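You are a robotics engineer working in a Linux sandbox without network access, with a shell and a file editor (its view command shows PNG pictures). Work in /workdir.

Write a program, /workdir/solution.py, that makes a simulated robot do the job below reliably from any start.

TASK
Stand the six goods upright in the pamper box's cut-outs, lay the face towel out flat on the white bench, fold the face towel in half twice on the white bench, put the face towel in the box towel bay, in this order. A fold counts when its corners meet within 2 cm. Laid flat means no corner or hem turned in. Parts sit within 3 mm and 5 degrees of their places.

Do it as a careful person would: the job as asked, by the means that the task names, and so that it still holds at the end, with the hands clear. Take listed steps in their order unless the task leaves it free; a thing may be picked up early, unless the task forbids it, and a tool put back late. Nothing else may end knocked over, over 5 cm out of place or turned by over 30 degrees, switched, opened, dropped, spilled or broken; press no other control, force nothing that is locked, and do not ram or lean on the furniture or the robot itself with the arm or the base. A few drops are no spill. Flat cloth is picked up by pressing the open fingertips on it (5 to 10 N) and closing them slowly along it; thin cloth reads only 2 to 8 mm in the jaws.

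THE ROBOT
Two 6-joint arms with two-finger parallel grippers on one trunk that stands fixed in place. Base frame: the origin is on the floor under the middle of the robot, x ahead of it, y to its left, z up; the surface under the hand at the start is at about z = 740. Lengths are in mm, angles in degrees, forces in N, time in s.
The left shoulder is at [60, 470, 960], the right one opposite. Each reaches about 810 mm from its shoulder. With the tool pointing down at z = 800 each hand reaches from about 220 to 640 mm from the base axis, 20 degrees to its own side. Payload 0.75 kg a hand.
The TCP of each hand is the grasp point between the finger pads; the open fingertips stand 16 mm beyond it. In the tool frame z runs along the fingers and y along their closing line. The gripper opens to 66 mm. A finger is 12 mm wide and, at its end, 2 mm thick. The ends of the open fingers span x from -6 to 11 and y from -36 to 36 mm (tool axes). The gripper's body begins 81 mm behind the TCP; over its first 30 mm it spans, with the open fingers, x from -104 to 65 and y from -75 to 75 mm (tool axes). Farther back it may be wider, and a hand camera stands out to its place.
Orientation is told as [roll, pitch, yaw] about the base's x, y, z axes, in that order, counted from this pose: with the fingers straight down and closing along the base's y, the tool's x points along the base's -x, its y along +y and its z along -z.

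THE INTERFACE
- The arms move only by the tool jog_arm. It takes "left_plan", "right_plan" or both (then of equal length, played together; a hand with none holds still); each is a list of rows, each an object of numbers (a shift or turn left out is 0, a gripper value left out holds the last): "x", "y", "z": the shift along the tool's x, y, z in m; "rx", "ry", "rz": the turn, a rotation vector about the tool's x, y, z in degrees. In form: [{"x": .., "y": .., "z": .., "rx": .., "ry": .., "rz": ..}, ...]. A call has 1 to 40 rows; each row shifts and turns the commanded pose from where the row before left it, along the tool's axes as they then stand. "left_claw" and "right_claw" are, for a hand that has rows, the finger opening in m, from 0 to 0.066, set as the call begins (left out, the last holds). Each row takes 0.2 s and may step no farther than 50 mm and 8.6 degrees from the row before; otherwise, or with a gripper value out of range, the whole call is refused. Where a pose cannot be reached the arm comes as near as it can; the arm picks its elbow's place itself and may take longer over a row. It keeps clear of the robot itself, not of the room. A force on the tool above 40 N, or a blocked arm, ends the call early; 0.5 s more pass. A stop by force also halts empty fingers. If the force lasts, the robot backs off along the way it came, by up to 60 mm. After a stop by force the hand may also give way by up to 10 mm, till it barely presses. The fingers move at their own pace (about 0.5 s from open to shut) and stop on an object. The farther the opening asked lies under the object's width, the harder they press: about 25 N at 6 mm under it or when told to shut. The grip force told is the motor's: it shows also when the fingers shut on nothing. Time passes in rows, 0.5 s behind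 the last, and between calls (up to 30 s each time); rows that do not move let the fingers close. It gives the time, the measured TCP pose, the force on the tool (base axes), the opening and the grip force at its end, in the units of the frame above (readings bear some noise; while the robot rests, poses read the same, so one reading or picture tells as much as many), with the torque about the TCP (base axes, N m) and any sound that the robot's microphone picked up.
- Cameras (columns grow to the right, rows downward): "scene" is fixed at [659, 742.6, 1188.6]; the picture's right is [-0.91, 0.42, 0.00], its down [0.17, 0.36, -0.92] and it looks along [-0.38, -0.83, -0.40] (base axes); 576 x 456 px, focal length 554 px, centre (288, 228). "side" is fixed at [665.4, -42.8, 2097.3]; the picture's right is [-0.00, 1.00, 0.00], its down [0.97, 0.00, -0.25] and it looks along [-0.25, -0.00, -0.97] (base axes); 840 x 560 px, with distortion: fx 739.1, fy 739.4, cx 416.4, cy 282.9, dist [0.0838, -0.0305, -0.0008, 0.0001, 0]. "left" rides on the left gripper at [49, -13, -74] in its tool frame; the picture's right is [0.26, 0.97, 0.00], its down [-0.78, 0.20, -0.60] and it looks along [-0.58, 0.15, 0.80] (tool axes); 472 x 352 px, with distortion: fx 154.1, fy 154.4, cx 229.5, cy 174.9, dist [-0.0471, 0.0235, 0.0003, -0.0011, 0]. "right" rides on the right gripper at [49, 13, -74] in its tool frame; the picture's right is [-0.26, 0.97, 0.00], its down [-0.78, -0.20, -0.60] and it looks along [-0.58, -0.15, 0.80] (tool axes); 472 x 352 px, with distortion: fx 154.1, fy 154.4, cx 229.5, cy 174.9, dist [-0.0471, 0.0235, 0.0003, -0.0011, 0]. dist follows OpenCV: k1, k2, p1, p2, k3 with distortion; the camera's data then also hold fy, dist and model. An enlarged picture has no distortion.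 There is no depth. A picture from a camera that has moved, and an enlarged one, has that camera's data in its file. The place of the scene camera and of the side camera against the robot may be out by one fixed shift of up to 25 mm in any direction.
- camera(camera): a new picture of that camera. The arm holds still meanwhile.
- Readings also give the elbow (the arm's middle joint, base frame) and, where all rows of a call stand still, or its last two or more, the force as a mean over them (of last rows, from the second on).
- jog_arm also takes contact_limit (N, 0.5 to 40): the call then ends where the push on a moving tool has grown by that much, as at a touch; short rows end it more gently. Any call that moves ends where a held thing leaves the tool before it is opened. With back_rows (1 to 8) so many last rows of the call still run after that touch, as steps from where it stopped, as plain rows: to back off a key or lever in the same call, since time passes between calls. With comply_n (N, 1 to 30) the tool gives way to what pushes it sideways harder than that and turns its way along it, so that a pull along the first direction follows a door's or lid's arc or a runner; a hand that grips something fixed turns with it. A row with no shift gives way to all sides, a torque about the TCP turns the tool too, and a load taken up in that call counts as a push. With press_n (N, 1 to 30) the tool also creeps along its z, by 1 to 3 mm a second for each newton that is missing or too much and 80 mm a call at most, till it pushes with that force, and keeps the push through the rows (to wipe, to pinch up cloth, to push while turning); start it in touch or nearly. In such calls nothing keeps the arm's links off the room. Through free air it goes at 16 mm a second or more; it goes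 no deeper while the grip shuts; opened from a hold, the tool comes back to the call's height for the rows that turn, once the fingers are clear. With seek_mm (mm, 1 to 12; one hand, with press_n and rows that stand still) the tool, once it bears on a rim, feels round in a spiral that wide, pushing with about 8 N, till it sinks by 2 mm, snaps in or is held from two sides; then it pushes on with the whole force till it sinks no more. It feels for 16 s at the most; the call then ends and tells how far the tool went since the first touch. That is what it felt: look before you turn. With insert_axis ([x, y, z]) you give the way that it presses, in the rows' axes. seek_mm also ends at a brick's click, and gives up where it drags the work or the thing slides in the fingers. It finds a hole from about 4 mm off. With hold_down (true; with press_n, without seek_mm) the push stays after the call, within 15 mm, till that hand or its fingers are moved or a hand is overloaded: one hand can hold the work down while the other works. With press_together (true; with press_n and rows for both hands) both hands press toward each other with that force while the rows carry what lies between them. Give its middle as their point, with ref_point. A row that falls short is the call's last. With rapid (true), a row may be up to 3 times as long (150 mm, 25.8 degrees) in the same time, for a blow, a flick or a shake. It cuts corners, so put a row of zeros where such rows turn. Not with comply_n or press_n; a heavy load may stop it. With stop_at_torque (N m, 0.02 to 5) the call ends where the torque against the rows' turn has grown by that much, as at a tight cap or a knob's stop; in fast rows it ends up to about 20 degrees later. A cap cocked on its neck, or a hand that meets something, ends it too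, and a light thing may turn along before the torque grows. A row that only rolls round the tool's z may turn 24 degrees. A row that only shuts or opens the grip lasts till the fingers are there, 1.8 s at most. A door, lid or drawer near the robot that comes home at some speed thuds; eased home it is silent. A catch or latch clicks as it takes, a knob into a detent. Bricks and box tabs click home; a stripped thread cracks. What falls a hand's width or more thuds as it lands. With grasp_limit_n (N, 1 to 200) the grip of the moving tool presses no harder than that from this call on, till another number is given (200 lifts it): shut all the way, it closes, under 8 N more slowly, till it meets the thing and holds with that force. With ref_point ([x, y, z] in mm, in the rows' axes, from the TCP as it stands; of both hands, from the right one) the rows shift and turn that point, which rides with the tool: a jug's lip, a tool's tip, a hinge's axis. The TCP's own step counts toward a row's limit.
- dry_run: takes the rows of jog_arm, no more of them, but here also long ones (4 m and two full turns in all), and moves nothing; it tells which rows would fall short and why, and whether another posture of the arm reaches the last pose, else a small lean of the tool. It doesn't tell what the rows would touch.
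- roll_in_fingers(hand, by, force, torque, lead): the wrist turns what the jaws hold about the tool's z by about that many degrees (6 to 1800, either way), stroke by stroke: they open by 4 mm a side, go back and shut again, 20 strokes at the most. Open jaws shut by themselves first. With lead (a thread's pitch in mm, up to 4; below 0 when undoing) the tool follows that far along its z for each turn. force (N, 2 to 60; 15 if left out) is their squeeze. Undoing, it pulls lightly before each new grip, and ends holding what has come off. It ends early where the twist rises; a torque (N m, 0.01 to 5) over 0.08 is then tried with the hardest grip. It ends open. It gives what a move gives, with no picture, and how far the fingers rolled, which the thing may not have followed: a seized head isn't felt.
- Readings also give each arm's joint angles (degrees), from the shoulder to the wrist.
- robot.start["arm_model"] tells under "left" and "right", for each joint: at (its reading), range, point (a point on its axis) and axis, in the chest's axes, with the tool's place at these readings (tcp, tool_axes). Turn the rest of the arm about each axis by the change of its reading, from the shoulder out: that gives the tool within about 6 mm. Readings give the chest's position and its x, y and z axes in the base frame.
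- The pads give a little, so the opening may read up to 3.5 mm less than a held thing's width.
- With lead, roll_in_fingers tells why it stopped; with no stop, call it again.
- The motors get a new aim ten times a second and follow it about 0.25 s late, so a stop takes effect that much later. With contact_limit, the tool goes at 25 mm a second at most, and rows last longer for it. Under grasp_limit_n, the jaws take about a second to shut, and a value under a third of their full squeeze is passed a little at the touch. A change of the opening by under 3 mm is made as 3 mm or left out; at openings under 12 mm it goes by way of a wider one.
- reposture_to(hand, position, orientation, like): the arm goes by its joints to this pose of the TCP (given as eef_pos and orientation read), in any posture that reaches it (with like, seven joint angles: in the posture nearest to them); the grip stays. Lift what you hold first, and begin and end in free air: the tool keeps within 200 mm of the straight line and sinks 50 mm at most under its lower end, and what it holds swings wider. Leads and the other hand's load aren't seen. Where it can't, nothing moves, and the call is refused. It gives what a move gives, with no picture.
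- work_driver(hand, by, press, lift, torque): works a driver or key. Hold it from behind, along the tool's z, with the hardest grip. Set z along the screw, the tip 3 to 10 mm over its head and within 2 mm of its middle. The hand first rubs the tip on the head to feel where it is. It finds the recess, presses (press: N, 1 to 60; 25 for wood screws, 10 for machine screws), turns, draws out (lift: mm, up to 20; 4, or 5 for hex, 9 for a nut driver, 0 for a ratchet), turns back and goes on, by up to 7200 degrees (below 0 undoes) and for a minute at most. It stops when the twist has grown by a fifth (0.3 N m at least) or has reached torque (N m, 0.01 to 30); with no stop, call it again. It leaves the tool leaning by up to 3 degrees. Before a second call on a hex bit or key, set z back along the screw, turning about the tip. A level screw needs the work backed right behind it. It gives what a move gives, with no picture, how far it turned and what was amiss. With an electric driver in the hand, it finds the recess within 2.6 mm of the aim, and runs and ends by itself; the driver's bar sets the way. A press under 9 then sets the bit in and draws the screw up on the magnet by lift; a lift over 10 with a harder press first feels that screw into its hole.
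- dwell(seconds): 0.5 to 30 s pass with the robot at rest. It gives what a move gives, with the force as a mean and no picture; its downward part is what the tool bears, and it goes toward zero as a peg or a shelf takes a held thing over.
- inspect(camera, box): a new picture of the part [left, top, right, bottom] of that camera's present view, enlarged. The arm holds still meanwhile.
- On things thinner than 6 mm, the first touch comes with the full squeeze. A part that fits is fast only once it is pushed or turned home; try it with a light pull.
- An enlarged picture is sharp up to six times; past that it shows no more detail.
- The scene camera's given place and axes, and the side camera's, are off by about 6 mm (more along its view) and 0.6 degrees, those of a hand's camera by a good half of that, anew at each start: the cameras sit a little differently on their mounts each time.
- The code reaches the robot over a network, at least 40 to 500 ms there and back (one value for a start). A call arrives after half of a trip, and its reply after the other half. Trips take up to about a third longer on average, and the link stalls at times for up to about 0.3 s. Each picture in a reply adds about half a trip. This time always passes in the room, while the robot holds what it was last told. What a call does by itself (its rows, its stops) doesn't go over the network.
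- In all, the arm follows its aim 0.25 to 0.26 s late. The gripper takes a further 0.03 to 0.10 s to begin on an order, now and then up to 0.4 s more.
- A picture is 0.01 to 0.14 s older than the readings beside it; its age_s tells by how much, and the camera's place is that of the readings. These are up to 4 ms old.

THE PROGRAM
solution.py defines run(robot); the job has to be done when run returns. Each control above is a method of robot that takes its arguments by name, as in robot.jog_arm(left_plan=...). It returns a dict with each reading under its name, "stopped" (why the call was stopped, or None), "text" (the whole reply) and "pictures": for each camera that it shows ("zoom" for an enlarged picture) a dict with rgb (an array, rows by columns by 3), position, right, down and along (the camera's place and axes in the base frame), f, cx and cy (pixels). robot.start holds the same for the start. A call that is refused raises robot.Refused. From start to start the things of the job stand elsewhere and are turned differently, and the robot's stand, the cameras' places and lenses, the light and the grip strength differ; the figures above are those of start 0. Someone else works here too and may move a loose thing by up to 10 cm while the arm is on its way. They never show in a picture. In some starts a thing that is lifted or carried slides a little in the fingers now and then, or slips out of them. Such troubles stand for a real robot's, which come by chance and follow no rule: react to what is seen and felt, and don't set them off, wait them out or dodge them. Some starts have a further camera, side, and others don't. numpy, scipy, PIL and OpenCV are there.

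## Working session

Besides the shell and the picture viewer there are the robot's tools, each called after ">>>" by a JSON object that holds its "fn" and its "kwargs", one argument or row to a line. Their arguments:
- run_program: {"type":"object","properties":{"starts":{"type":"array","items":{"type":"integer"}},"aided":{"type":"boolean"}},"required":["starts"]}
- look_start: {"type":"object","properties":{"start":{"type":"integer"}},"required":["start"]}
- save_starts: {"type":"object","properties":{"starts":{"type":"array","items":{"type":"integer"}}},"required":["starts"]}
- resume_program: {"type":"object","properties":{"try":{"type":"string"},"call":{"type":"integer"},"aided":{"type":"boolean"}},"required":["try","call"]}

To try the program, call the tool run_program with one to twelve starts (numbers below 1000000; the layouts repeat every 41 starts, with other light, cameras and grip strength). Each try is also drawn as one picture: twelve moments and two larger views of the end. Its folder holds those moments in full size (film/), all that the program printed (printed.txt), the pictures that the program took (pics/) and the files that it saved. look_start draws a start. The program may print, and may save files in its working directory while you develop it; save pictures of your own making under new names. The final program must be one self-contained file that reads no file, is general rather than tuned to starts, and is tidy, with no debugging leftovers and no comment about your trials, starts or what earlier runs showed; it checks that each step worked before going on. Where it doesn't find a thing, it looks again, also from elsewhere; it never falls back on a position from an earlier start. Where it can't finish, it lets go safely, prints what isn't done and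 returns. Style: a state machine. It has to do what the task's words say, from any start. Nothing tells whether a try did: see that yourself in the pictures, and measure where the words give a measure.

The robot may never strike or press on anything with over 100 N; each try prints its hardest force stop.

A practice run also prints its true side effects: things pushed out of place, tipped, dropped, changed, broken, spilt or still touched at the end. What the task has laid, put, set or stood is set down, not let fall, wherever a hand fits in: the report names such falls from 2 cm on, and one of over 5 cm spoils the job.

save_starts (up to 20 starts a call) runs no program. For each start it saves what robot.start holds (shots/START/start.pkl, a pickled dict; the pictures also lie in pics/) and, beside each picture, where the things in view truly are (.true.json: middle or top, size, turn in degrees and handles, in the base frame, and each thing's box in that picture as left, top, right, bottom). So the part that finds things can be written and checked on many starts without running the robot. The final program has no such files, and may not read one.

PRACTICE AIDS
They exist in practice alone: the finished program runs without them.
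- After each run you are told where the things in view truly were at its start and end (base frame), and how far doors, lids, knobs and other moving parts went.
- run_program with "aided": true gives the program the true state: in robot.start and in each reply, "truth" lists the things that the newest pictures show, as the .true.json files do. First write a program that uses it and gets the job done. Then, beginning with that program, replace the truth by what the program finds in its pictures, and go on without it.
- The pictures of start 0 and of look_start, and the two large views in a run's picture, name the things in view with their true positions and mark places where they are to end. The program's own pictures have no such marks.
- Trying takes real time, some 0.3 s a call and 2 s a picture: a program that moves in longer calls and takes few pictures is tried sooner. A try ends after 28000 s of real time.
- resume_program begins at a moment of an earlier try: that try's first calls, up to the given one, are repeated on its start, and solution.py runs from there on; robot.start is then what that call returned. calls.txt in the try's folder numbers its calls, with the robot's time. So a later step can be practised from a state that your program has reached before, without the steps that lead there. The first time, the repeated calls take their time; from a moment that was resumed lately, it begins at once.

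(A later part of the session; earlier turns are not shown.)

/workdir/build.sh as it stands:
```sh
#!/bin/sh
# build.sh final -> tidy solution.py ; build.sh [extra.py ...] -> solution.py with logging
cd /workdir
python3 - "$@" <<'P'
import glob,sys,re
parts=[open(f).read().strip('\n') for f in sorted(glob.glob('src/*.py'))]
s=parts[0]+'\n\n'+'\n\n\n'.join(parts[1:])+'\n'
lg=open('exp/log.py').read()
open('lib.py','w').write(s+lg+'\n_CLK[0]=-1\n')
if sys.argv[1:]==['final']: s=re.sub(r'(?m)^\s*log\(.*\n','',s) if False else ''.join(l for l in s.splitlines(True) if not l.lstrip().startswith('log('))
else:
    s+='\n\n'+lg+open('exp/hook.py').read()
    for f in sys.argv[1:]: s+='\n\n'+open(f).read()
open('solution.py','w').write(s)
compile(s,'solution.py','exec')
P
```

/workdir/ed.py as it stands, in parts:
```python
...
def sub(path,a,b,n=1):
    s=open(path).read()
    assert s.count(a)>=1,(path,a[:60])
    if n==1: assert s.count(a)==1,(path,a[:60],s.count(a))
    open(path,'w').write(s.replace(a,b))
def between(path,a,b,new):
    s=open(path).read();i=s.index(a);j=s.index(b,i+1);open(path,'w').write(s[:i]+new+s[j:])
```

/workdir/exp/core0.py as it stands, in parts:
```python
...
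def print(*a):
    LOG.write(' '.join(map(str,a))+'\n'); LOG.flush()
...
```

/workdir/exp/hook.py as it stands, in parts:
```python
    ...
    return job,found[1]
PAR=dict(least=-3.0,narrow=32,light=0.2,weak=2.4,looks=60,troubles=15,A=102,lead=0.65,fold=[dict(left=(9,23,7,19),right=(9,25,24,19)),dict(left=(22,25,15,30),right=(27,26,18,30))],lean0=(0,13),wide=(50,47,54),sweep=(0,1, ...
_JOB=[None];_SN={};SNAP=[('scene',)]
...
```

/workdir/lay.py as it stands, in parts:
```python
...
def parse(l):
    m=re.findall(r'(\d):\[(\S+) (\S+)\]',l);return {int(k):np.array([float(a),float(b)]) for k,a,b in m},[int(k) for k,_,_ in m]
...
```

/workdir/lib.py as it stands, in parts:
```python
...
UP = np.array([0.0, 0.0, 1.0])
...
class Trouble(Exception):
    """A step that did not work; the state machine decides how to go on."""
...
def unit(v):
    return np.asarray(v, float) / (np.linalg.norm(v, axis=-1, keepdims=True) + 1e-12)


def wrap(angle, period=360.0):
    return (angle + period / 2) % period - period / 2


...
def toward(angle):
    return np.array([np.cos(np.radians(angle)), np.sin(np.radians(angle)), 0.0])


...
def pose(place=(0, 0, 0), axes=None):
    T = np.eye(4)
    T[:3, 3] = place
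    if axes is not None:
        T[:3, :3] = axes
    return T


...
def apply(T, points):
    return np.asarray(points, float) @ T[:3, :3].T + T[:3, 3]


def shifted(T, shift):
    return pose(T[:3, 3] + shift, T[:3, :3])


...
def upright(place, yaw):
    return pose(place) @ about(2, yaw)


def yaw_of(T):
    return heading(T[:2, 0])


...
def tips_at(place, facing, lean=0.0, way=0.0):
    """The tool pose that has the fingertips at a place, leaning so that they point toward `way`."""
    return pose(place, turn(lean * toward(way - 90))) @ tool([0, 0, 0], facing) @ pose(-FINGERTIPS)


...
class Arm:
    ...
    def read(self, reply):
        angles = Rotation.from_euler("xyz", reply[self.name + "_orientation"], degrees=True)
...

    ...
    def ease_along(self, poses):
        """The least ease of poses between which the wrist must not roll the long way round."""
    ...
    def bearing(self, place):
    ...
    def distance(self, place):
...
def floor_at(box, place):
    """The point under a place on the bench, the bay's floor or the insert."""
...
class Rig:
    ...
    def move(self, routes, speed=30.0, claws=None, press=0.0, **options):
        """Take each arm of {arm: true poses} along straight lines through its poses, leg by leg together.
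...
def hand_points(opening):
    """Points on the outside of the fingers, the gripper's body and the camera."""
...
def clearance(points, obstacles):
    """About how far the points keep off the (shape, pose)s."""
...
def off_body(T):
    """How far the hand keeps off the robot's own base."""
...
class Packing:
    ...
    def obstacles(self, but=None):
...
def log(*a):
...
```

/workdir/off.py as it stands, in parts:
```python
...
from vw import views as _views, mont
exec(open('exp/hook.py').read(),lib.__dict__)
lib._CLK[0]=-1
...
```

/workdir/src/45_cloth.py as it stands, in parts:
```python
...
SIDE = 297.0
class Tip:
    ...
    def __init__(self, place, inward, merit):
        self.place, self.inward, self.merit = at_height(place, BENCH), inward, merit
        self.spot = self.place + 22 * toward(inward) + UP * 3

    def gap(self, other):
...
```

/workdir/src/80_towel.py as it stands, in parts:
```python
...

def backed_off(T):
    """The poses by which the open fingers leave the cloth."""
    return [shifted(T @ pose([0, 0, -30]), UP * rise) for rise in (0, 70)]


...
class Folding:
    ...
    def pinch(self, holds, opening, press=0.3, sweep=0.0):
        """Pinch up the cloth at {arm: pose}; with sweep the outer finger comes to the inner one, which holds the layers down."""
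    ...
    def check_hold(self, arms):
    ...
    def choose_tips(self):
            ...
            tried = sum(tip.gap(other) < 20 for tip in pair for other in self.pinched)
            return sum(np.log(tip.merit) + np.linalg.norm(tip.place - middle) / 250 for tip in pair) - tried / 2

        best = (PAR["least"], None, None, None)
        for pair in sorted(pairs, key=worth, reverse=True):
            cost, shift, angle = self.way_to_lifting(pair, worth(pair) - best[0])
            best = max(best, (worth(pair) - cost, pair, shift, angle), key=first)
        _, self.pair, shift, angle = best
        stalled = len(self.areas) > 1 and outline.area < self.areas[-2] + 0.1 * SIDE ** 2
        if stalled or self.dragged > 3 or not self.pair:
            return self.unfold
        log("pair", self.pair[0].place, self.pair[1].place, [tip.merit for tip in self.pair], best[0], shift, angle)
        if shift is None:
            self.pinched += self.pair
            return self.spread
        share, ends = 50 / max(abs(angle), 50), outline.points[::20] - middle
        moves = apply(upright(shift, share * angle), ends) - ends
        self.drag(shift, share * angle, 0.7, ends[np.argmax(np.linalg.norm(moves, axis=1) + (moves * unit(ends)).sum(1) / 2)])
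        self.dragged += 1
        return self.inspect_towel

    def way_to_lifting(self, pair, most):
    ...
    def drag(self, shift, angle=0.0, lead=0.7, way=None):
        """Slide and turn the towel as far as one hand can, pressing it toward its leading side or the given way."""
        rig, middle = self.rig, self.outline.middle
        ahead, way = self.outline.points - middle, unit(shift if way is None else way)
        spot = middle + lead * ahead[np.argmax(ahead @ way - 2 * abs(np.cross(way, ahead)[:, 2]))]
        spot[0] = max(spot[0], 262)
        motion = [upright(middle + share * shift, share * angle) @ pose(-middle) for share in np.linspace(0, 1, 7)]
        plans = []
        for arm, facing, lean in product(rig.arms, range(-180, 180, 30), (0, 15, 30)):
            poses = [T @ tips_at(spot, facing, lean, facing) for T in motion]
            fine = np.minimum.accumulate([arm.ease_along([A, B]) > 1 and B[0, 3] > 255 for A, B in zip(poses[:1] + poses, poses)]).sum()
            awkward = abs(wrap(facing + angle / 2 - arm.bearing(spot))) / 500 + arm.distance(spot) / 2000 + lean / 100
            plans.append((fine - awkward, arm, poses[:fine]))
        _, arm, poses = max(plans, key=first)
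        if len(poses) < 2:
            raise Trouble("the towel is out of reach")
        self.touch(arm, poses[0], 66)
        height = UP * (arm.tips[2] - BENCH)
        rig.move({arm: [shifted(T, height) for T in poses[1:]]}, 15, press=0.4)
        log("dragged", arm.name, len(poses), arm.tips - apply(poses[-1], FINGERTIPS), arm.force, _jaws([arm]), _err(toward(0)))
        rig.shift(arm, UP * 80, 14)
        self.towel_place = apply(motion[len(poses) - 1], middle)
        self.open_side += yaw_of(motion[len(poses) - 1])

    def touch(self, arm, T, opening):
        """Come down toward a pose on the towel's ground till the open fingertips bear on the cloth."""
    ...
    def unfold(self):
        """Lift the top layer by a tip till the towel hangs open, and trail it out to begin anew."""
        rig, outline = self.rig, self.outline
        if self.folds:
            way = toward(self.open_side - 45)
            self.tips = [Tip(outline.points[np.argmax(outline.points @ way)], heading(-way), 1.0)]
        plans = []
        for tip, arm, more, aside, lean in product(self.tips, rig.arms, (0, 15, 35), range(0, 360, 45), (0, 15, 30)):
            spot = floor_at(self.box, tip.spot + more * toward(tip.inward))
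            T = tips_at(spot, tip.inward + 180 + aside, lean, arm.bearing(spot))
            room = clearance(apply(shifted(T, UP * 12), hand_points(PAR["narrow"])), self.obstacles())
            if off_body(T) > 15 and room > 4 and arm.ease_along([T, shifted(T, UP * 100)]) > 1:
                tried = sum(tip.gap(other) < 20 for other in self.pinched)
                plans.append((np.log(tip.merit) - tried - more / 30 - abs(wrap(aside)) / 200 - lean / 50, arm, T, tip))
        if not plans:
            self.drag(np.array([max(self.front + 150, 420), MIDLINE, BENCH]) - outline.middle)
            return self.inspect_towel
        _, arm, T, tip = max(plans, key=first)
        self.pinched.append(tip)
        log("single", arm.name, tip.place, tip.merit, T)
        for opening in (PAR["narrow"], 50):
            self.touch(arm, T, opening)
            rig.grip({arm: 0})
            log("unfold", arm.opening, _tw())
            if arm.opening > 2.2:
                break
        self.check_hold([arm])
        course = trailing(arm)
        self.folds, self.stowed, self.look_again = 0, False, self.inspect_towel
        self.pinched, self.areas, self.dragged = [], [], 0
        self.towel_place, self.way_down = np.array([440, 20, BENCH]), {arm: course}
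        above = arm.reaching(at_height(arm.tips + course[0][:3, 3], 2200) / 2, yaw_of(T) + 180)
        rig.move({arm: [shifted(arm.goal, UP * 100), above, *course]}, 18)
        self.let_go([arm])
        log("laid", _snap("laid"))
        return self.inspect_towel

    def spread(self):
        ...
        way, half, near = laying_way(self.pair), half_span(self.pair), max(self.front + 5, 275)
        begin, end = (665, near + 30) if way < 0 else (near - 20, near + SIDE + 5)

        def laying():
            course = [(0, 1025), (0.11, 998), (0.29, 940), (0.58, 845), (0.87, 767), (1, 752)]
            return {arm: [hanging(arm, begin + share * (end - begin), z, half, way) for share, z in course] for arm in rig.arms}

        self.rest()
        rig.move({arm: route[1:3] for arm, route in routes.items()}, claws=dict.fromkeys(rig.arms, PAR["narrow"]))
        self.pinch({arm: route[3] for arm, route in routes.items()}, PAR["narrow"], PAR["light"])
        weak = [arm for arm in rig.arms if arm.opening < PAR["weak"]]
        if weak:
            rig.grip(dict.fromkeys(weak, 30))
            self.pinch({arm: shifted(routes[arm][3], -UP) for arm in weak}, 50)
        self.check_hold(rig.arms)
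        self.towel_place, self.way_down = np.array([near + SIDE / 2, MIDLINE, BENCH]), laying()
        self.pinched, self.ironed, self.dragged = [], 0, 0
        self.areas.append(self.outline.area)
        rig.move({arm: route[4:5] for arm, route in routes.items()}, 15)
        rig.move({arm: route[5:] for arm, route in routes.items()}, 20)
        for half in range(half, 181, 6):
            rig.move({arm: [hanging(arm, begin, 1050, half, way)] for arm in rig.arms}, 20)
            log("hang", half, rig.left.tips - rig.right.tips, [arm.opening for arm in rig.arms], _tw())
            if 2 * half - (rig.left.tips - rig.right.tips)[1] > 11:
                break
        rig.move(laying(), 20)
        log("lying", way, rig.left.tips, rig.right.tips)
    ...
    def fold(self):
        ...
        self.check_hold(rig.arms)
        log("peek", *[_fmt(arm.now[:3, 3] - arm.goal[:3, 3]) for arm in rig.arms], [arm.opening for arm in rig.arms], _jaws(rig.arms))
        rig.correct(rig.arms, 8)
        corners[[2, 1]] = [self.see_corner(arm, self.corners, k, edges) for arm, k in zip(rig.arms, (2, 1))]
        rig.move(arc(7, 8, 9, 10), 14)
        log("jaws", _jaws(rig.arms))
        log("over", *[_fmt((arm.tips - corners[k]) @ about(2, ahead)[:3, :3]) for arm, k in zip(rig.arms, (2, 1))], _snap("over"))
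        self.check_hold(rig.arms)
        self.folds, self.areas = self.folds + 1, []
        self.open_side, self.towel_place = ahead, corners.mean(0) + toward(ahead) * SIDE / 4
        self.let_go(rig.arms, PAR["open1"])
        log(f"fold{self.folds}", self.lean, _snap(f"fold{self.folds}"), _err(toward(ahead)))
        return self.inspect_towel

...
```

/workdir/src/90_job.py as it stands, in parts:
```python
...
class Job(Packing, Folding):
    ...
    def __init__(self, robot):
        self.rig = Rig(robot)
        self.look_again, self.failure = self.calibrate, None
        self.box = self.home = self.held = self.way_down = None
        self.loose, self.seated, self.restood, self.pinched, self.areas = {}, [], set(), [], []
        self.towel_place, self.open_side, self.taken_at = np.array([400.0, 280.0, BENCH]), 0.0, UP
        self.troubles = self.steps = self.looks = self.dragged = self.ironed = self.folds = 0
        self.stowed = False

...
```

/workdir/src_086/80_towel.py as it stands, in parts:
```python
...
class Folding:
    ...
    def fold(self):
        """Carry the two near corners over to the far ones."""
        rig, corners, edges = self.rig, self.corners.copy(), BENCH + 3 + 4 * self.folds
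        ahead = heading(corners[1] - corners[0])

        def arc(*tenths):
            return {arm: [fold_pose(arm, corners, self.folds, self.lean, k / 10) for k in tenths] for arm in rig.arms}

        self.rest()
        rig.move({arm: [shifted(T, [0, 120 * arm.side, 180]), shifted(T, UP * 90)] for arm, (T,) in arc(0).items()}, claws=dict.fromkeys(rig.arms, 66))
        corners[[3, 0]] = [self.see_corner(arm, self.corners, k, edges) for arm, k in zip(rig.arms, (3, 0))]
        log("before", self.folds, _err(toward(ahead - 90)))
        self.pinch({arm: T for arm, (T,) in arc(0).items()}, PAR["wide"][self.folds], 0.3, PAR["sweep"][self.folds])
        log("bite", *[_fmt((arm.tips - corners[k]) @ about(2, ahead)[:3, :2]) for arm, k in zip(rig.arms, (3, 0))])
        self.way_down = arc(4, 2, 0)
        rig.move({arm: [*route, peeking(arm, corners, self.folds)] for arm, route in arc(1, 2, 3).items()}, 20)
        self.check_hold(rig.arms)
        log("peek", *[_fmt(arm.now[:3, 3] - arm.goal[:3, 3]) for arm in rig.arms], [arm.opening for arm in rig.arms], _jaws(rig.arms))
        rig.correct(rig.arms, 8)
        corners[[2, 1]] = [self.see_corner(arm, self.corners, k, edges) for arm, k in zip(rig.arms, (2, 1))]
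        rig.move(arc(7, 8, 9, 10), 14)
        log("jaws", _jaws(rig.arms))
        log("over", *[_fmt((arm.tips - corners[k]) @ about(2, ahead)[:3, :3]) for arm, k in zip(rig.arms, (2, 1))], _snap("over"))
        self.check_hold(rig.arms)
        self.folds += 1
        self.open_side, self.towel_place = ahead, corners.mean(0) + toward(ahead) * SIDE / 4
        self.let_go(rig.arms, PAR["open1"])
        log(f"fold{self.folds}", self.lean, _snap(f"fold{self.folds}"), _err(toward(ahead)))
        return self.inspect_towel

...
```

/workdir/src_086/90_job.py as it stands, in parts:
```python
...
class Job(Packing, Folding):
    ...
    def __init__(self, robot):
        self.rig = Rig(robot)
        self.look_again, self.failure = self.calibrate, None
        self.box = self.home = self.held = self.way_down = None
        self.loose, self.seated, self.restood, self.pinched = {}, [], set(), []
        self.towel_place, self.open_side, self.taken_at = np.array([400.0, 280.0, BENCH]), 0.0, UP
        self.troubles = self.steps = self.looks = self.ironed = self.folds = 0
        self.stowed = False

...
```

```bash
cd /workdir && cat src/10_arm.py src/50_rig.py; cat exp/k2.py; cat chain.py | head -50
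```

```text
# ------------------------------------------------------------------ geometry

UP = np.array([0.0, 0.0, 1.0])
FINGERTIPS = np.array([3.4, 0.0, 16.0])


class Trouble(Exception):
    """A step that did not work; the state machine decides how to go on."""


class Stopped(Trouble):
    """A move that the robot ended early."""


def first(entry):
    return entry[0]


def unit(v):
    return np.asarray(v, float) / (np.linalg.norm(v, axis=-1, keepdims=True) + 1e-12)


def wrap(angle, period=360.0):
    return (angle + period / 2) % period - period / 2


def heading(v):
    return float(np.degrees(np.arctan2(v[1], v[0])))


def toward(angle):
    return np.array([np.cos(np.radians(angle)), np.sin(np.radians(angle)), 0.0])


def at_height(p, z):
    return np.array([p[0], p[1], z], float)


def turn(vector):
    return Rotation.from_rotvec(vector, degrees=True).as_matrix()


def turn_vector(matrix):
    return Rotation.from_matrix(matrix).as_rotvec(degrees=True)


def pose(place=(0, 0, 0), axes=None):
    T = np.eye(4)
    T[:3, 3] = place
    if axes is not None:
        T[:3, :3] = axes
    return T


def about(axis, angle):
    """The pose that is turned about axis 0, 1 or 2."""
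    c, s = np.cos(np.radians(angle)), np.sin(np.radians(angle))
    i, j = (axis + 1) % 3, (axis + 2) % 3
    T = np.eye(4)
    T[i, i], T[i, j], T[j, i], T[j, j] = c, -s, s, c
    return T


def inverse(T):
    return pose(-T[:3, :3].T @ T[:3, 3], T[:3, :3].T)


def apply(T, points):
    return np.asarray(points, float) @ T[:3, :3].T + T[:3, 3]


def shifted(T, shift):
    return pose(T[:3, 3] + shift, T[:3, :3])


def nudge(change):
    """The pose made of a shift and a turn vector."""
    return pose(change[:3], turn(change[3:]))


def difference(A, B):
    """The shift and the turn vector that lead from A to B, in the axes of A."""
    change = inverse(A) @ B
    return np.concatenate([change[:3, 3], turn_vector(change[:3, :3])])


def upright(place, yaw):
    return pose(place) @ about(2, yaw)


def yaw_of(T):
    return heading(T[:2, 0])


def lean_of(T):
    return float(np.degrees(np.arccos(np.clip(T[2, 2], -1, 1))))


def lies(T):
    return lean_of(T) > 45


def blend(A, B, share):
    part = turn(turn_vector(B[:3, :3] @ A[:3, :3].T) * share)
    return pose(A[:3, 3] + share * (B[:3, 3] - A[:3, 3]), part @ A[:3, :3])


def tool(place, facing, tilt=0.0):
    """A tool pose whose camera looks along `facing`; with tilt the fingers point that way too."""
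    return pose(place) @ about(2, facing) @ about(1, 180 - tilt)


def tips_at(place, facing, lean=0.0, way=0.0):
    """The tool pose that has the fingertips at a place, leaning so that they point toward `way`."""
    return pose(place, turn(lean * toward(way - 90))) @ tool([0, 0, 0], facing) @ pose(-FINGERTIPS)


# ------------------------------------------------------------------ arms


def told_pose(picture):
    axes = Rotation.from_matrix(np.transpose([picture["right"], picture["down"], picture["along"]]))
    return pose(picture["position"], axes.as_matrix())


class Lens:
    """How points in a camera's frame map to its pixels."""

    def __init__(self, picture):
        self.size = np.array(np.shape(picture["rgb"])[1::-1])
        self.focal = np.array([picture["f"], picture.get("fy", picture["f"])])
        self.centre = np.array([picture["cx"], picture["cy"]])
        self.dist = np.array(picture.get("dist", np.zeros(5)), float)

    def project(self, points):
        x, y = np.moveaxis(points[..., :2] / np.maximum(points[..., 2:], 1e-3), -1, 0).clip(-9, 9)
        k1, k2, p1, p2, k3 = self.dist
        r2 = np.minimum(x * x + y * y, 4)
        scale = 1 + r2 * (k1 + r2 * (k2 + r2 * k3))
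        bent = [x * scale + 2 * p1 * x * y + p2 * (r2 + 2 * x * x), y * scale + p1 * (r2 + 2 * y * y) + 2 * p2 * x * y]
        return np.stack(bent, -1) * self.focal + self.centre

    def rays(self, pixels):
        flat = (np.reshape(pixels, (-1, 1, 2)) - self.centre) / self.focal
        straight = cv2.undistortPoints(flat, np.eye(3), self.dist)[:, 0]
        return unit(np.column_stack([straight, np.ones(len(straight))]))


class Arm:
    """Kinematics and state of one arm.

    The joints are: azimuth, lean of the upper arm, bend of the elbow, roll of the forearm, pitch
    and roll of the wrist. They truly stand `offsets` away from where the motors read them. `goal`
    is the true pose that is wanted and `aim` what the robot was told to get there.
    """

    def __init__(self, name, start):
        model = start["arm_model"][name]
        points = np.array(model["point"]) + start["chest position"]
        self.name = name
        self.side = 1 if name == "left" else -1
        self.shoulder = points[1]
        self.upper = np.linalg.norm(points[3] - points[1])
        self.fore = np.linalg.norm(points[5] - points[3])
        self.hand = np.linalg.norm(np.array(model["tcp"]) - model["point"][5])
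        self.offsets = np.zeros(6)
        self.read(start)
        self.camera = self.camera_as_told = inverse(self.reading) @ told_pose(start["pictures"][name])
        self.lens = Lens(start["pictures"][name])
        self.halt()
        used = [0, 1, 3, 4, 5, 6]
        zero = np.array(model["at"])[used] - self.joints(self.reading)
        zero[[0, 3, 5]] = 0
        self.limits = np.array(model["range"])[used] - zero[:, None]

    def read(self, reply):
        angles = Rotation.from_euler("xyz", reply[self.name + "_orientation"], degrees=True)
        self.reading = pose(reply[self.name + "_eef_pos"], angles.as_matrix()) @ about(1, 180)
        self.force = np.array(reply[self.name + "_contact_force"])
        self.opening = reply[self.name + "_gripper_width"]
        self.squeeze = reply[self.name + "_grip_force"]

    def forward(self, q):
        elbow = upright(self.shoulder, q[0]) @ about(1, q[1]) @ pose(UP * self.upper)
        wrist = elbow @ about(1, q[2]) @ pose(UP * self.fore)
        return wrist @ about(2, q[3]) @ about(1, q[4]) @ about(2, q[5]) @ pose(UP * self.hand)

    def wrist(self, T):
        return T[:3, 3] - self.hand * T[:3, 2] - self.shoulder

    def forearm(self, T):
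        """Points from the wrist toward the elbow."""
        azimuth, lean = self.joints(T)[:2]
        elbow = apply(about(2, azimuth) @ about(1, lean), UP * self.upper)
        return self.shoulder + np.linspace(self.wrist(T), elbow, 6)[:4]

    def joints(self, T):
        w = self.wrist(T)
        a, b, d = self.upper, self.fore, np.linalg.norm(w)
        bend = np.arccos(np.clip((d * d - a * a - b * b) / (2 * a * b), -1, 1))
        lean = np.arctan2(np.hypot(w[0], w[1]), w[2]) - np.arctan2(b * np.sin(bend), a + b * np.cos(bend))
        R = (about(2, heading(w)) @ about(1, np.degrees(lean + bend)))[:3, :3].T @ T[:3, :3]
        rest = np.arctan2(R[1, 2], R[0, 2]), np.arccos(np.clip(R[2, 2], -1, 1)), np.arctan2(R[2, 1], -R[2, 0])
        return np.array([heading(w), *np.degrees([lean, bend, *rest])])

    def ease(self, T):
        """Degrees by which the pose stays off joint limits, a straight elbow and a straight wrist."""
        q = self.joints(T) - self.offsets
        room = np.minimum(q - self.limits[:, 0], self.limits[:, 1] - q).min()
        beyond = max(0.0, np.linalg.norm(self.wrist(T)) - self.upper - self.fore)
        return min(room - 3, (q[2] - 18) / 2, q[4] - 15, 100 - abs(q[3])) - beyond

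    def ease_along(self, poses):
        """The least ease of poses between which the wrist must not roll the long way round."""
        rolls = [self.joints(T)[5] for T in poses]
        return min(100 - abs(np.diff(rolls)).max(initial=0), *map(self.ease, poses))

    def within_reach(self, T):
        """The pose, drawn toward the shoulder if the elbow would have to be straight."""
        w = self.wrist(T)
        most = np.sqrt(max((self.upper + self.fore - 6) ** 2 - w[2] ** 2, 1))
        return shifted(T, -toward(heading(w)) * max(0.0, np.hypot(w[0], w[1]) - most))

    def reaching(self, place, facing, least=0):
        """The pose with the fingertips at a place that leans outward no more than the reach demands."""
        tried = []
        for lean in range(least, 60, 5):
            T = tips_at(place, facing, lean, self.bearing(place))
            tried.append((self.ease(T), T))
            if tried[-1][0] > 4:
                break
        return max(tried, key=first)[1]

    def leg(self, A, B):
        """The way from A to B as a function of the share gone; wide turns go the way the joints can."""
        a, b = self.joints(A), self.joints(B)
        if abs(b[5] - a[5]) < 100:
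            return lambda share: blend(A, B, share)
        return lambda share: pose(blend(A, B, share)[:3, 3], self.forward(a + share * (b - a))[:3, :3])

    def bearing(self, place):
        return heading(np.asarray(place)[:2] - self.shoulder[:2])

    def distance(self, place):
        return float(np.linalg.norm(np.asarray(place)[:2] - self.shoulder[:2]))

    def truly(self, reading):
        return self.forward(self.joints(reading) + self.offsets)

    @property
    def now(self):
        return self.truly(self.reading)

    @property
    def tips(self):
        return apply(self.now, FINGERTIPS)

    def halt(self):
        self.aim, self.goal = self.reading, self.now
        self.trim, self.slack = np.zeros(6), np.zeros(6)

    def command(self, T, press=0.0):
        """The aim for the next goal: each joint is told to lead by what weight and friction take away."""
        q = self.joints(self.within_reach(T))
        lever = self.distance(T[:3, 3] - 100 * T[:3, 2]) / 1000
        lead = np.array([0.15, 0.26 - lever + press, -0.11, 0.2, 0.27, 0.22])
        play = np.array([0.28, 3.6 * lever - 0.13, 0.9, 0.36, 0.48, 0.45])
        self.slack = np.clip(self.slack + 5 * (q - self.joints(self.within_reach(self.goal))), -play, 0)
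        self.goal = T
        return self.within_reach(self.forward(q - self.offsets + lead + self.slack + self.trim))

    def learn(self, gain=1.0):
        """Make later aims allow for what the joints now lack, in free air."""
        lack = self.joints(self.within_reach(self.goal)) - self.joints(self.now)
        self.trim = (self.trim + gain * lack).clip(-1.2, 1.2)


def row(before, after):
    values = difference(before, after) / [1000, 1000, 1000, 1, 1, 1]
    return dict(zip(("x", "y", "z", "rx", "ry", "rz"), map(float, values)))

# ------------------------------------------------------------------ moving and looking


class Rig:
    """The robot's controls, in true poses."""

    def __init__(self, robot):
        self.robot = robot
        self.left, self.right = self.arms = [Arm(name, robot.start) for name in ("left", "right")]

    def take(self, reply):
        for arm in self.arms:
            arm.read(reply)
        return reply

    def play(self, paths, claws=None, **options):
        """Send {arm: aims}, all equally many."""
        aims = {arm: [arm.aim] for arm in paths}
        for step in zip(*paths.values()):
            parts = max(rows_for(aims[arm][-1], aim, 49, 8.4) for arm, aim in zip(paths, step))
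            for arm, aim in zip(paths, step):
                aims[arm] += [blend(aims[arm][-1], aim, (k + 1) / parts) for k in range(parts)]
        for begin in range(0, len(aims[arm]) - 1, 40):
            call = {arm.name + "_claw": float(np.clip(width, 0, 66)) / 1000 for arm, width in (claws or {}).items()}
            for arm in paths:
                part = aims[arm][begin:begin + 41]
                call[arm.name + "_plan"] = [row(*pair) for pair in zip(part, part[1:])]
                arm.aim = part[-1]
            reply = self.take(self.robot.jog_arm(**call, **options))
            if reply["stopped"] or "out of reach" in reply["text"]:
                for arm in paths:
                    arm.halt()
                raise Stopped(reply["stopped"] or "a pose is out of reach")

    def move(self, routes, speed=30.0, claws=None, press=0.0, **options):
        """Take each arm of {arm: true poses} along straight lines through its poses, leg by leg together.

        The speed is in mm a row. With `press` the shoulder leads downward by so many degrees more.
        """
        paths = {arm: [] for arm in routes}
        for ends in zip(*routes.values()):
            legs = {arm: arm.leg(arm.goal, end) for arm, end in zip(routes, ends)}
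            count = max(rows_for(way(s), way(s + 0.2), speed / 5, 1.0) for way in legs.values() for s in (0, 0.4, 0.8))
            steps = np.arange(1, count + 1) / count
            for arm, way in legs.items():
                paths[arm] += [arm.command(way(s), press) for s in steps - 0.08 * np.sin(2 * np.pi * steps)]
        self.play(paths, claws, **options)

    def travel(self, targets, height, speed=30.0, claws=None):
        """Go to {arm: true pose}, and sideways only at this height or above it."""
        routes = {}
        for arm, T in targets.items():
            routes[arm] = [shifted(end, UP * max(0.0, height - end[2, 3])) for end in (arm.goal, T)] + [T]
            arm.trim = np.zeros(6)
        self.move(routes, speed, claws)

    def shift(self, arm, by, speed=20.0, **options):
        self.move({arm: [shifted(arm.goal, by)]}, speed, **options)

    def grip(self, claws, **options):
        self.play({arm: [arm.aim] * 3 for arm in claws}, claws, **options)

    def correct(self, arms, tolerance, tries=2):
        """Work off what the soft joints leave between the goals and where the tools are."""
        for _ in range(tries):
            astray = [arm for arm in arms if np.linalg.norm(arm.goal[:3, 3] - arm.now[:3, 3]) > tolerance]
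            if not astray:
                return
            for arm in astray:
                arm.learn()
            self.play({arm: [arm.command(arm.goal)] for arm in astray})

    def resync(self, *arms):
        """Tell the arms, which are in free air, their aims anew."""
        for arm in arms:
            arm.halt()
            angles = Rotation.from_matrix((arm.aim @ about(1, -180))[:3, :3]).as_euler("xyz", degrees=True)
            self.take(self.robot.reposture_to(hand=arm.name, position=arm.aim[:3, 3].tolist(), orientation=angles.tolist()))

    def look(self, arm, at=None):
        """A picture of the hand's camera, enlarged round the points `at` if given."""
        if at is None:
            picture = self.robot.camera(camera=arm.name)["pictures"][arm.name]
        else:
            pixels = arm.lens.project(apply(inverse(arm.now @ arm.camera), at))
            size = arm.lens.size
            half = size * np.clip((np.ptp(pixels, axis=0) / size).max(), 0.2, 1) / 2
            middle = np.clip((pixels.min(0) + pixels.max(0)) / 2, half, size - half)
            box = [int(round(edge)) for edge in (*(middle - half), *(middle + half))]
            picture = self.robot.inspect(camera=arm.name, box=box)["pictures"]["zoom"]
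        arm.reading = told_pose(picture) @ inverse(arm.camera_as_told)
        return View(picture, arm)


def rows_for(A, B, shift, angle):
    """How many rows lead from A to B if each may shift and turn so far."""
    sizes = np.linalg.norm(difference(A, B).reshape(2, 3), axis=1)
    return max(1, int(np.ceil((sizes / [shift, angle]).max())))
_K=[0]
def bring_flat(self):
    log('FLAT',self.looks,_tw());_K[0]+=1;self.looks=0;_V[0]+=1;_variant()
    if _CLK[1]>1450: raise _Until()
    rs=np.random.RandomState(_V[0]*7+_K[0])
    if _K[0]%2: self.tips=[Tip(c,heading(self.corners.mean(0)-c),rs.uniform(.5,1)) for c in self.corners]
    else: self.tips=[Tip(self.outline.middle+rs.uniform(-110,110,3),rs.uniform(0,360),1.0) for k in range(3)]
    return self.unfold
Folding.bring_flat=bring_flat
_st=_state
def _state(job,state):
    if _CLK[1]>1700 and state.__name__=='inspect_towel': raise _Until()
    return _st(job,state)
CAP=9999
_run=run
def run(robot):
    try: _run(robot)
    except _Until: pass
import sys,glob,re,numpy as np,ast
def corners(l):
    m=re.search(r'T (\[\[.*\]\])',l);return np.array(ast.literal_eval(m[1].replace(' ',',')),float)
for d in sorted(sum([glob.glob(f'runs/{a}*') for a in sys.argv[1:]],[])):
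    L=open(d+'/log.txt').read().splitlines();out=[];st=''
    for l in L:
        w=l.split()
        if w[2]=='==': st=w[3]
        if w[2]=='tips' and '| T' in l: C=corners(l)
        if w[2]=='pair':
            P=np.array([list(map(float,t.split())) for t in re.findall(r'\[([^\[\]]*)\]',l)[:2]]);m=re.findall(r'\[([^\[\]]*)\]',l)[2].split()
            D=np.linalg.norm(P[:,None,:2]-C[:,:2],axis=2);k=D.argmin(1);n=(D.min(1)<16).sum()
            kind=('D' if (k[0]-k[1])%2==0 else 'A') if n==2 else str(n)
            kind+='j' if '1.0' in m else 'h' if '0.4' in m else ''
            out.append(f'{kind}@{w[0]}' if w[-1]=='None' else f'd{abs(float(w[-1])):.0f}')
        if w[2]=='pinched' and st=='spread': out.append('<'+','.join(re.findall(r'\[(-?[\d.]+) ',l[:l.index('|')]))+'>')
        if w[2]=='unfold': out.append('U'+w[3][:-1])
        if w[2]=='laid': out.append('('+re.search(r'open (\S+)',l)[1]+')')
        if w[2]=='TROUBLE' and out: out.append('!!'+w[0]+'['+' '.join(w[3:])[:50]+']')
        if w[2]=='FLAT' or w[2]=='==' and st=='fold' and out[-1][0]!='F': out.append('FLAT\n   ')
    print(d[5:].replace('_start','s'),L[-1].split()[1],' '.join(out).replace(' <','<').replace(' (','('))
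```

```bash
cd /workdir && python3 - <<'P'
from ed import *
f='src/80_towel.py'
sub('src/45_cloth.py','self.spot = self.place + 22 * toward(inward) + UP * 3','self.spot = self.place + 20 * toward(inward) + UP * 2')
between(f,'        rig.move({arm: route[1:3] for arm, route in routes.items()}, claws','        self.check_hold(rig.arms)\n        self.towel_place, self.way_down = np.array([near','''        rig.move({arm: route[1:3] for arm, route in routes.items()}, claws=dict.fromkeys(rig.arms, 50))
        self.pinch({arm: route[3] for arm, route in routes.items()}, 50)
''')
sub(f,'''        self.areas.append(self.outline.area)
''','''        self.patience -= 2 if any(arm.opening > 6 for arm in rig.arms) else 1
''')
sub(f,'''        stalled = len(self.areas) > 1 and outline.area < self.areas[-2] + 0.1 * SIDE ** 2
        if stalled or self.dragged > 3 or not self.pair:
''','''        if outline.area > self.widest + 0.1 * SIDE ** 2:
            self.widest, self.patience = outline.area, 2
        if self.patience <= 0 or self.dragged > 3 or not self.pair:
''')
sub(f,'''        self.drag(shift, share * angle, 0.7, ends[np.argmax(np.linalg.norm(moves, axis=1) + (moves * unit(ends)).sum(1) / 2)])
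        self.dragged += 1
''','''        self.dragged += 1
        self.drag(shift, share * angle, 0.7, ends[np.argmax(np.linalg.norm(moves, axis=1) + (moves * unit(ends)).sum(1) / 2)])
''')
sub(f,'self.pinched, self.areas, self.dragged = [], [], 0','self.pinched, self.widest, self.dragged = [], 0.0, 0')
sub(f,'        self.folds, self.areas = self.folds + 1, []\n','        self.folds += 1\n')
sub('src/90_job.py','self.loose, self.seated, self.restood, self.pinched, self.areas = {}, [], set(), [], []','self.loose, self.seated, self.restood, self.pinched = {}, [], set(), []')
sub('src/90_job.py','self.troubles = self.steps = self.looks = self.dragged = self.ironed = self.folds = 0','self.troubles = self.steps = self.looks = self.dragged = self.ironed = self.folds = self.widest = self.patience = 0')
between(f,'        spot = middle + lead * ahead[np.argmax','        self.touch(arm, poses[0], 66)','''        leading = ahead[np.argmax(ahead @ way - 2 * abs(np.cross(way, ahead)[:, 2]))]
        motion = [upright(middle + share * shift, share * angle) @ pose(-middle) for share in np.linspace(0, 1, 7)]
        for spot in middle + [lead * leading, lead * leading / 2, 0 * leading, 0.7 * ahead[ahead[:, 0].argmin()]]:
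            arm, poses = drag_route(rig.arms, np.maximum(spot, [262, -np.inf, 0]), motion)
            if len(poses) > 1:
                break
        else:
            raise Trouble("the towel is out of reach")
''')
sub(f,'''def backed_off(T):''','''def drag_route(arms, spot, motion):
    """The arm that can follow a spot farthest through the steps of a motion, and its poses."""
    plans = []
    for arm, facing, lean in product(arms, range(-180, 180, 30), (0, 15, 30)):
        poses = [T @ tips_at(spot, facing, lean, facing) for T in motion]
        fine = [arm.ease_along([A, B]) > 1 and B[0, 3] > 255 for A, B in zip(poses[:1] + poses, poses)]
        count = np.minimum.accumulate(fine).sum()
        awkward = abs(wrap(facing + yaw_of(motion[3]) - arm.bearing(spot))) / 500 + arm.distance(spot) / 2000 + lean / 100
        plans.append((count - awkward, arm, poses[:count]))
    return max(plans, key=first)[1:]


def backed_off(T):''')
between(f,'        for tip, arm, more, aside, lean in product(self.tips','        if not plans:','''        for tip, arm, more, aside, lean in product(self.tips, rig.arms, (10, 22, 40), range(0, 360, 30), (0, 15, 30)):
            spot, facing = floor_at(self.box, tip.spot + more * toward(tip.inward)), tip.inward + 180 + aside
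            T = tips_at(spot, facing, lean * np.sign(toward(facing) @ (spot - arm.shoulder)), facing)
            if off_body(T) > 15 and arm.ease_along([T, shifted(T, UP * 100)]) > 1:
                tried = sum(tip.gap(other) < 20 for other in self.pinched)
                plans.append((np.log(tip.merit) - tried - more / 30 - abs(wrap(aside)) / 200 - lean / 50, arm, T, tip))
        plans = [plan for plan in plans if clearance(apply(shifted(plan[2], UP * 12), hand_points(50)), self.obstacles()) > 4]
''')
sub(f,'for opening in (PAR["narrow"], 50):','for opening in (40, 50):')
sub('exp/hook.py','narrow=32,light=0.2,weak=2.4,','')
P
grep -n "def floor_at" -A8 src/*.py; grep -n "def obstacles" -A8 src/*.py; grep -n "def off_body" -A10 src/*.py; cat exp/p.py; cat sum.py
```

```text
src/40_find.py:182:def floor_at(box, place):
src/40_find.py-183-    """The point under a place on the bench, the bay's floor or the insert."""
src/40_find.py-184-    x, y, _ = apply(inverse(box), at_height(place, BENCH))
src/40_find.py-185-    return at_height(place, BENCH + (abs(x) < 96 and abs(y) < 161) * (INSERT_TOP if y > 31 else BAY_FLOOR))
src/40_find.py-186-
src/40_find.py-187-
src/40_find.py-188-def find_good(good, views, box, others, in_box=False):
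src/40_find.py-189-    """A good anywhere on the bench outside the box, or else in the box: (pose or None, how well it shows)."""
src/40_find.py-190-    chart = Chart((140, -760), (950, 760), 4)
src/70_goods.py:15:    def obstacles(self, but=None):
src/70_goods.py-16-        goods = {**self.loose, **{good: self.box @ good.seat for good in self.seated}}
src/70_goods.py-17-        return [(BOX, self.box)] + [(good, T) for good, T in goods.items() if good is not but]
src/70_goods.py-18-
src/70_goods.py-19-    def rest(self, *arms):
src/70_goods.py-20-        """Lift the hands away to their own sides."""
src/70_goods.py-21-        places = {arm: resting(arm) for arm in arms or self.rig.arms}
src/70_goods.py-22-        away = {arm: T for arm, T in places.items() if abs(difference(arm.goal, T)).max() > 10}
src/70_goods.py-23-        if away:
src/60_plan.py:34:def off_body(T):
src/60_plan.py-35-    """How far the hand keeps off the robot's own base."""
src/60_plan.py-36-    x, _, z = apply(T, HAND_BALLS[:, :3]).T
src/60_plan.py-37-    return (np.hypot(np.maximum(x - 165, 0), np.maximum(z - 833, 0)) - HAND_BALLS[:, 3]).min()
src/60_plan.py-38-
src/60_plan.py-39-
src/60_plan.py-40-def room_along(routes):
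src/60_plan.py-41-    """How far the two arms keep off each other at the least on their {arm: poses}, gone leg by leg together."""
src/60_plan.py-42-    radii = np.concatenate([HAND_BALLS[:, 3], np.full(4, 42)])
src/60_plan.py-43-    tracks = []
src/60_plan.py-44-    for arm, route in routes.items():
RUN,CALL,FROM,UNTIL='086_start35',303,'thin',None
TESTS=[(o,i,s) for s in (0,1) for o,i in ((34,26),(40,28),(46,31),(40,45),(52,36)) for k in (0,1)]
import sys,re,glob
# sum.py first last : compact story of each run
a,b=int(sys.argv[1]),int(sys.argv[2])
AB=dict(inspect_towel='i',choose_tips='t',spread='S',bring_flat='b',fold_once='F1',fold='F',bring_half='h',fold_again='F2',bring_quarter='q',stow='ST',return_box='R',park_box='P',survey='sv',recover='',choose='',pick='',insert='+',set_down='sd',shift_box='sb',calibrate='c',check_goods='cg',inspect_bay='ib',unfold='U',finish='fin')
for d in sorted(glob.glob('runs/[0-9]*')):
    n=int(d[5:8])
    if not a<=n<=b: continue
    try: L=open(d+'/log.txt').read().splitlines()
    except Exception: print(d,'no log');continue
    out=[]
    for l in L:
        w=l.split()
        if w[2]=='==':
            t=AB.get(w[3],w[3])
            if t in('P','F','F1','F2','ST'): t+='@'+w[0]
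            if t: out.append(t)
        elif w[2]=='TROUBLE': out.append('!!'+w[0]+'<'+' '.join(w[3:])[:46]+'>')
        elif w[2]=='laid': out.append('('+(re.search(r'open (\S+)',l) or [0,'?'])[1]+')')
        elif w[2]=='fold1': out.append(l[l.find('ERR')+15:] if 'ERR' in l else '')
        elif w[2] in('fold2','stowed'): out.append('{'+(re.search(r'SPREAD (\S+)',l) or [0,'BAD'])[1]+'}')
    print(d[5:],L[-1].split()[1]+'s',' '.join(out).replace('+ +','++').replace('+ +','++'))
```

```bash
cd /workdir && echo "CYCLES[0]=2" > exp/p.py && sed -i 's/looks=60,troubles=15/looks=70,troubles=20/' exp/hook.py && sed -i 's/right=(9,25,24,19)/right=(9,25,26,19)/; s/left=(9,23,7,19)/left=(9,21,7,19)/' exp/hook.py && ./build.sh exp/p.py && python3 -c "import ast;ast.parse(open('solution.py').read())" && python3 - <<'P'
from lib import *
import pickle,time
print('ok')
P
```

```text
ok
```

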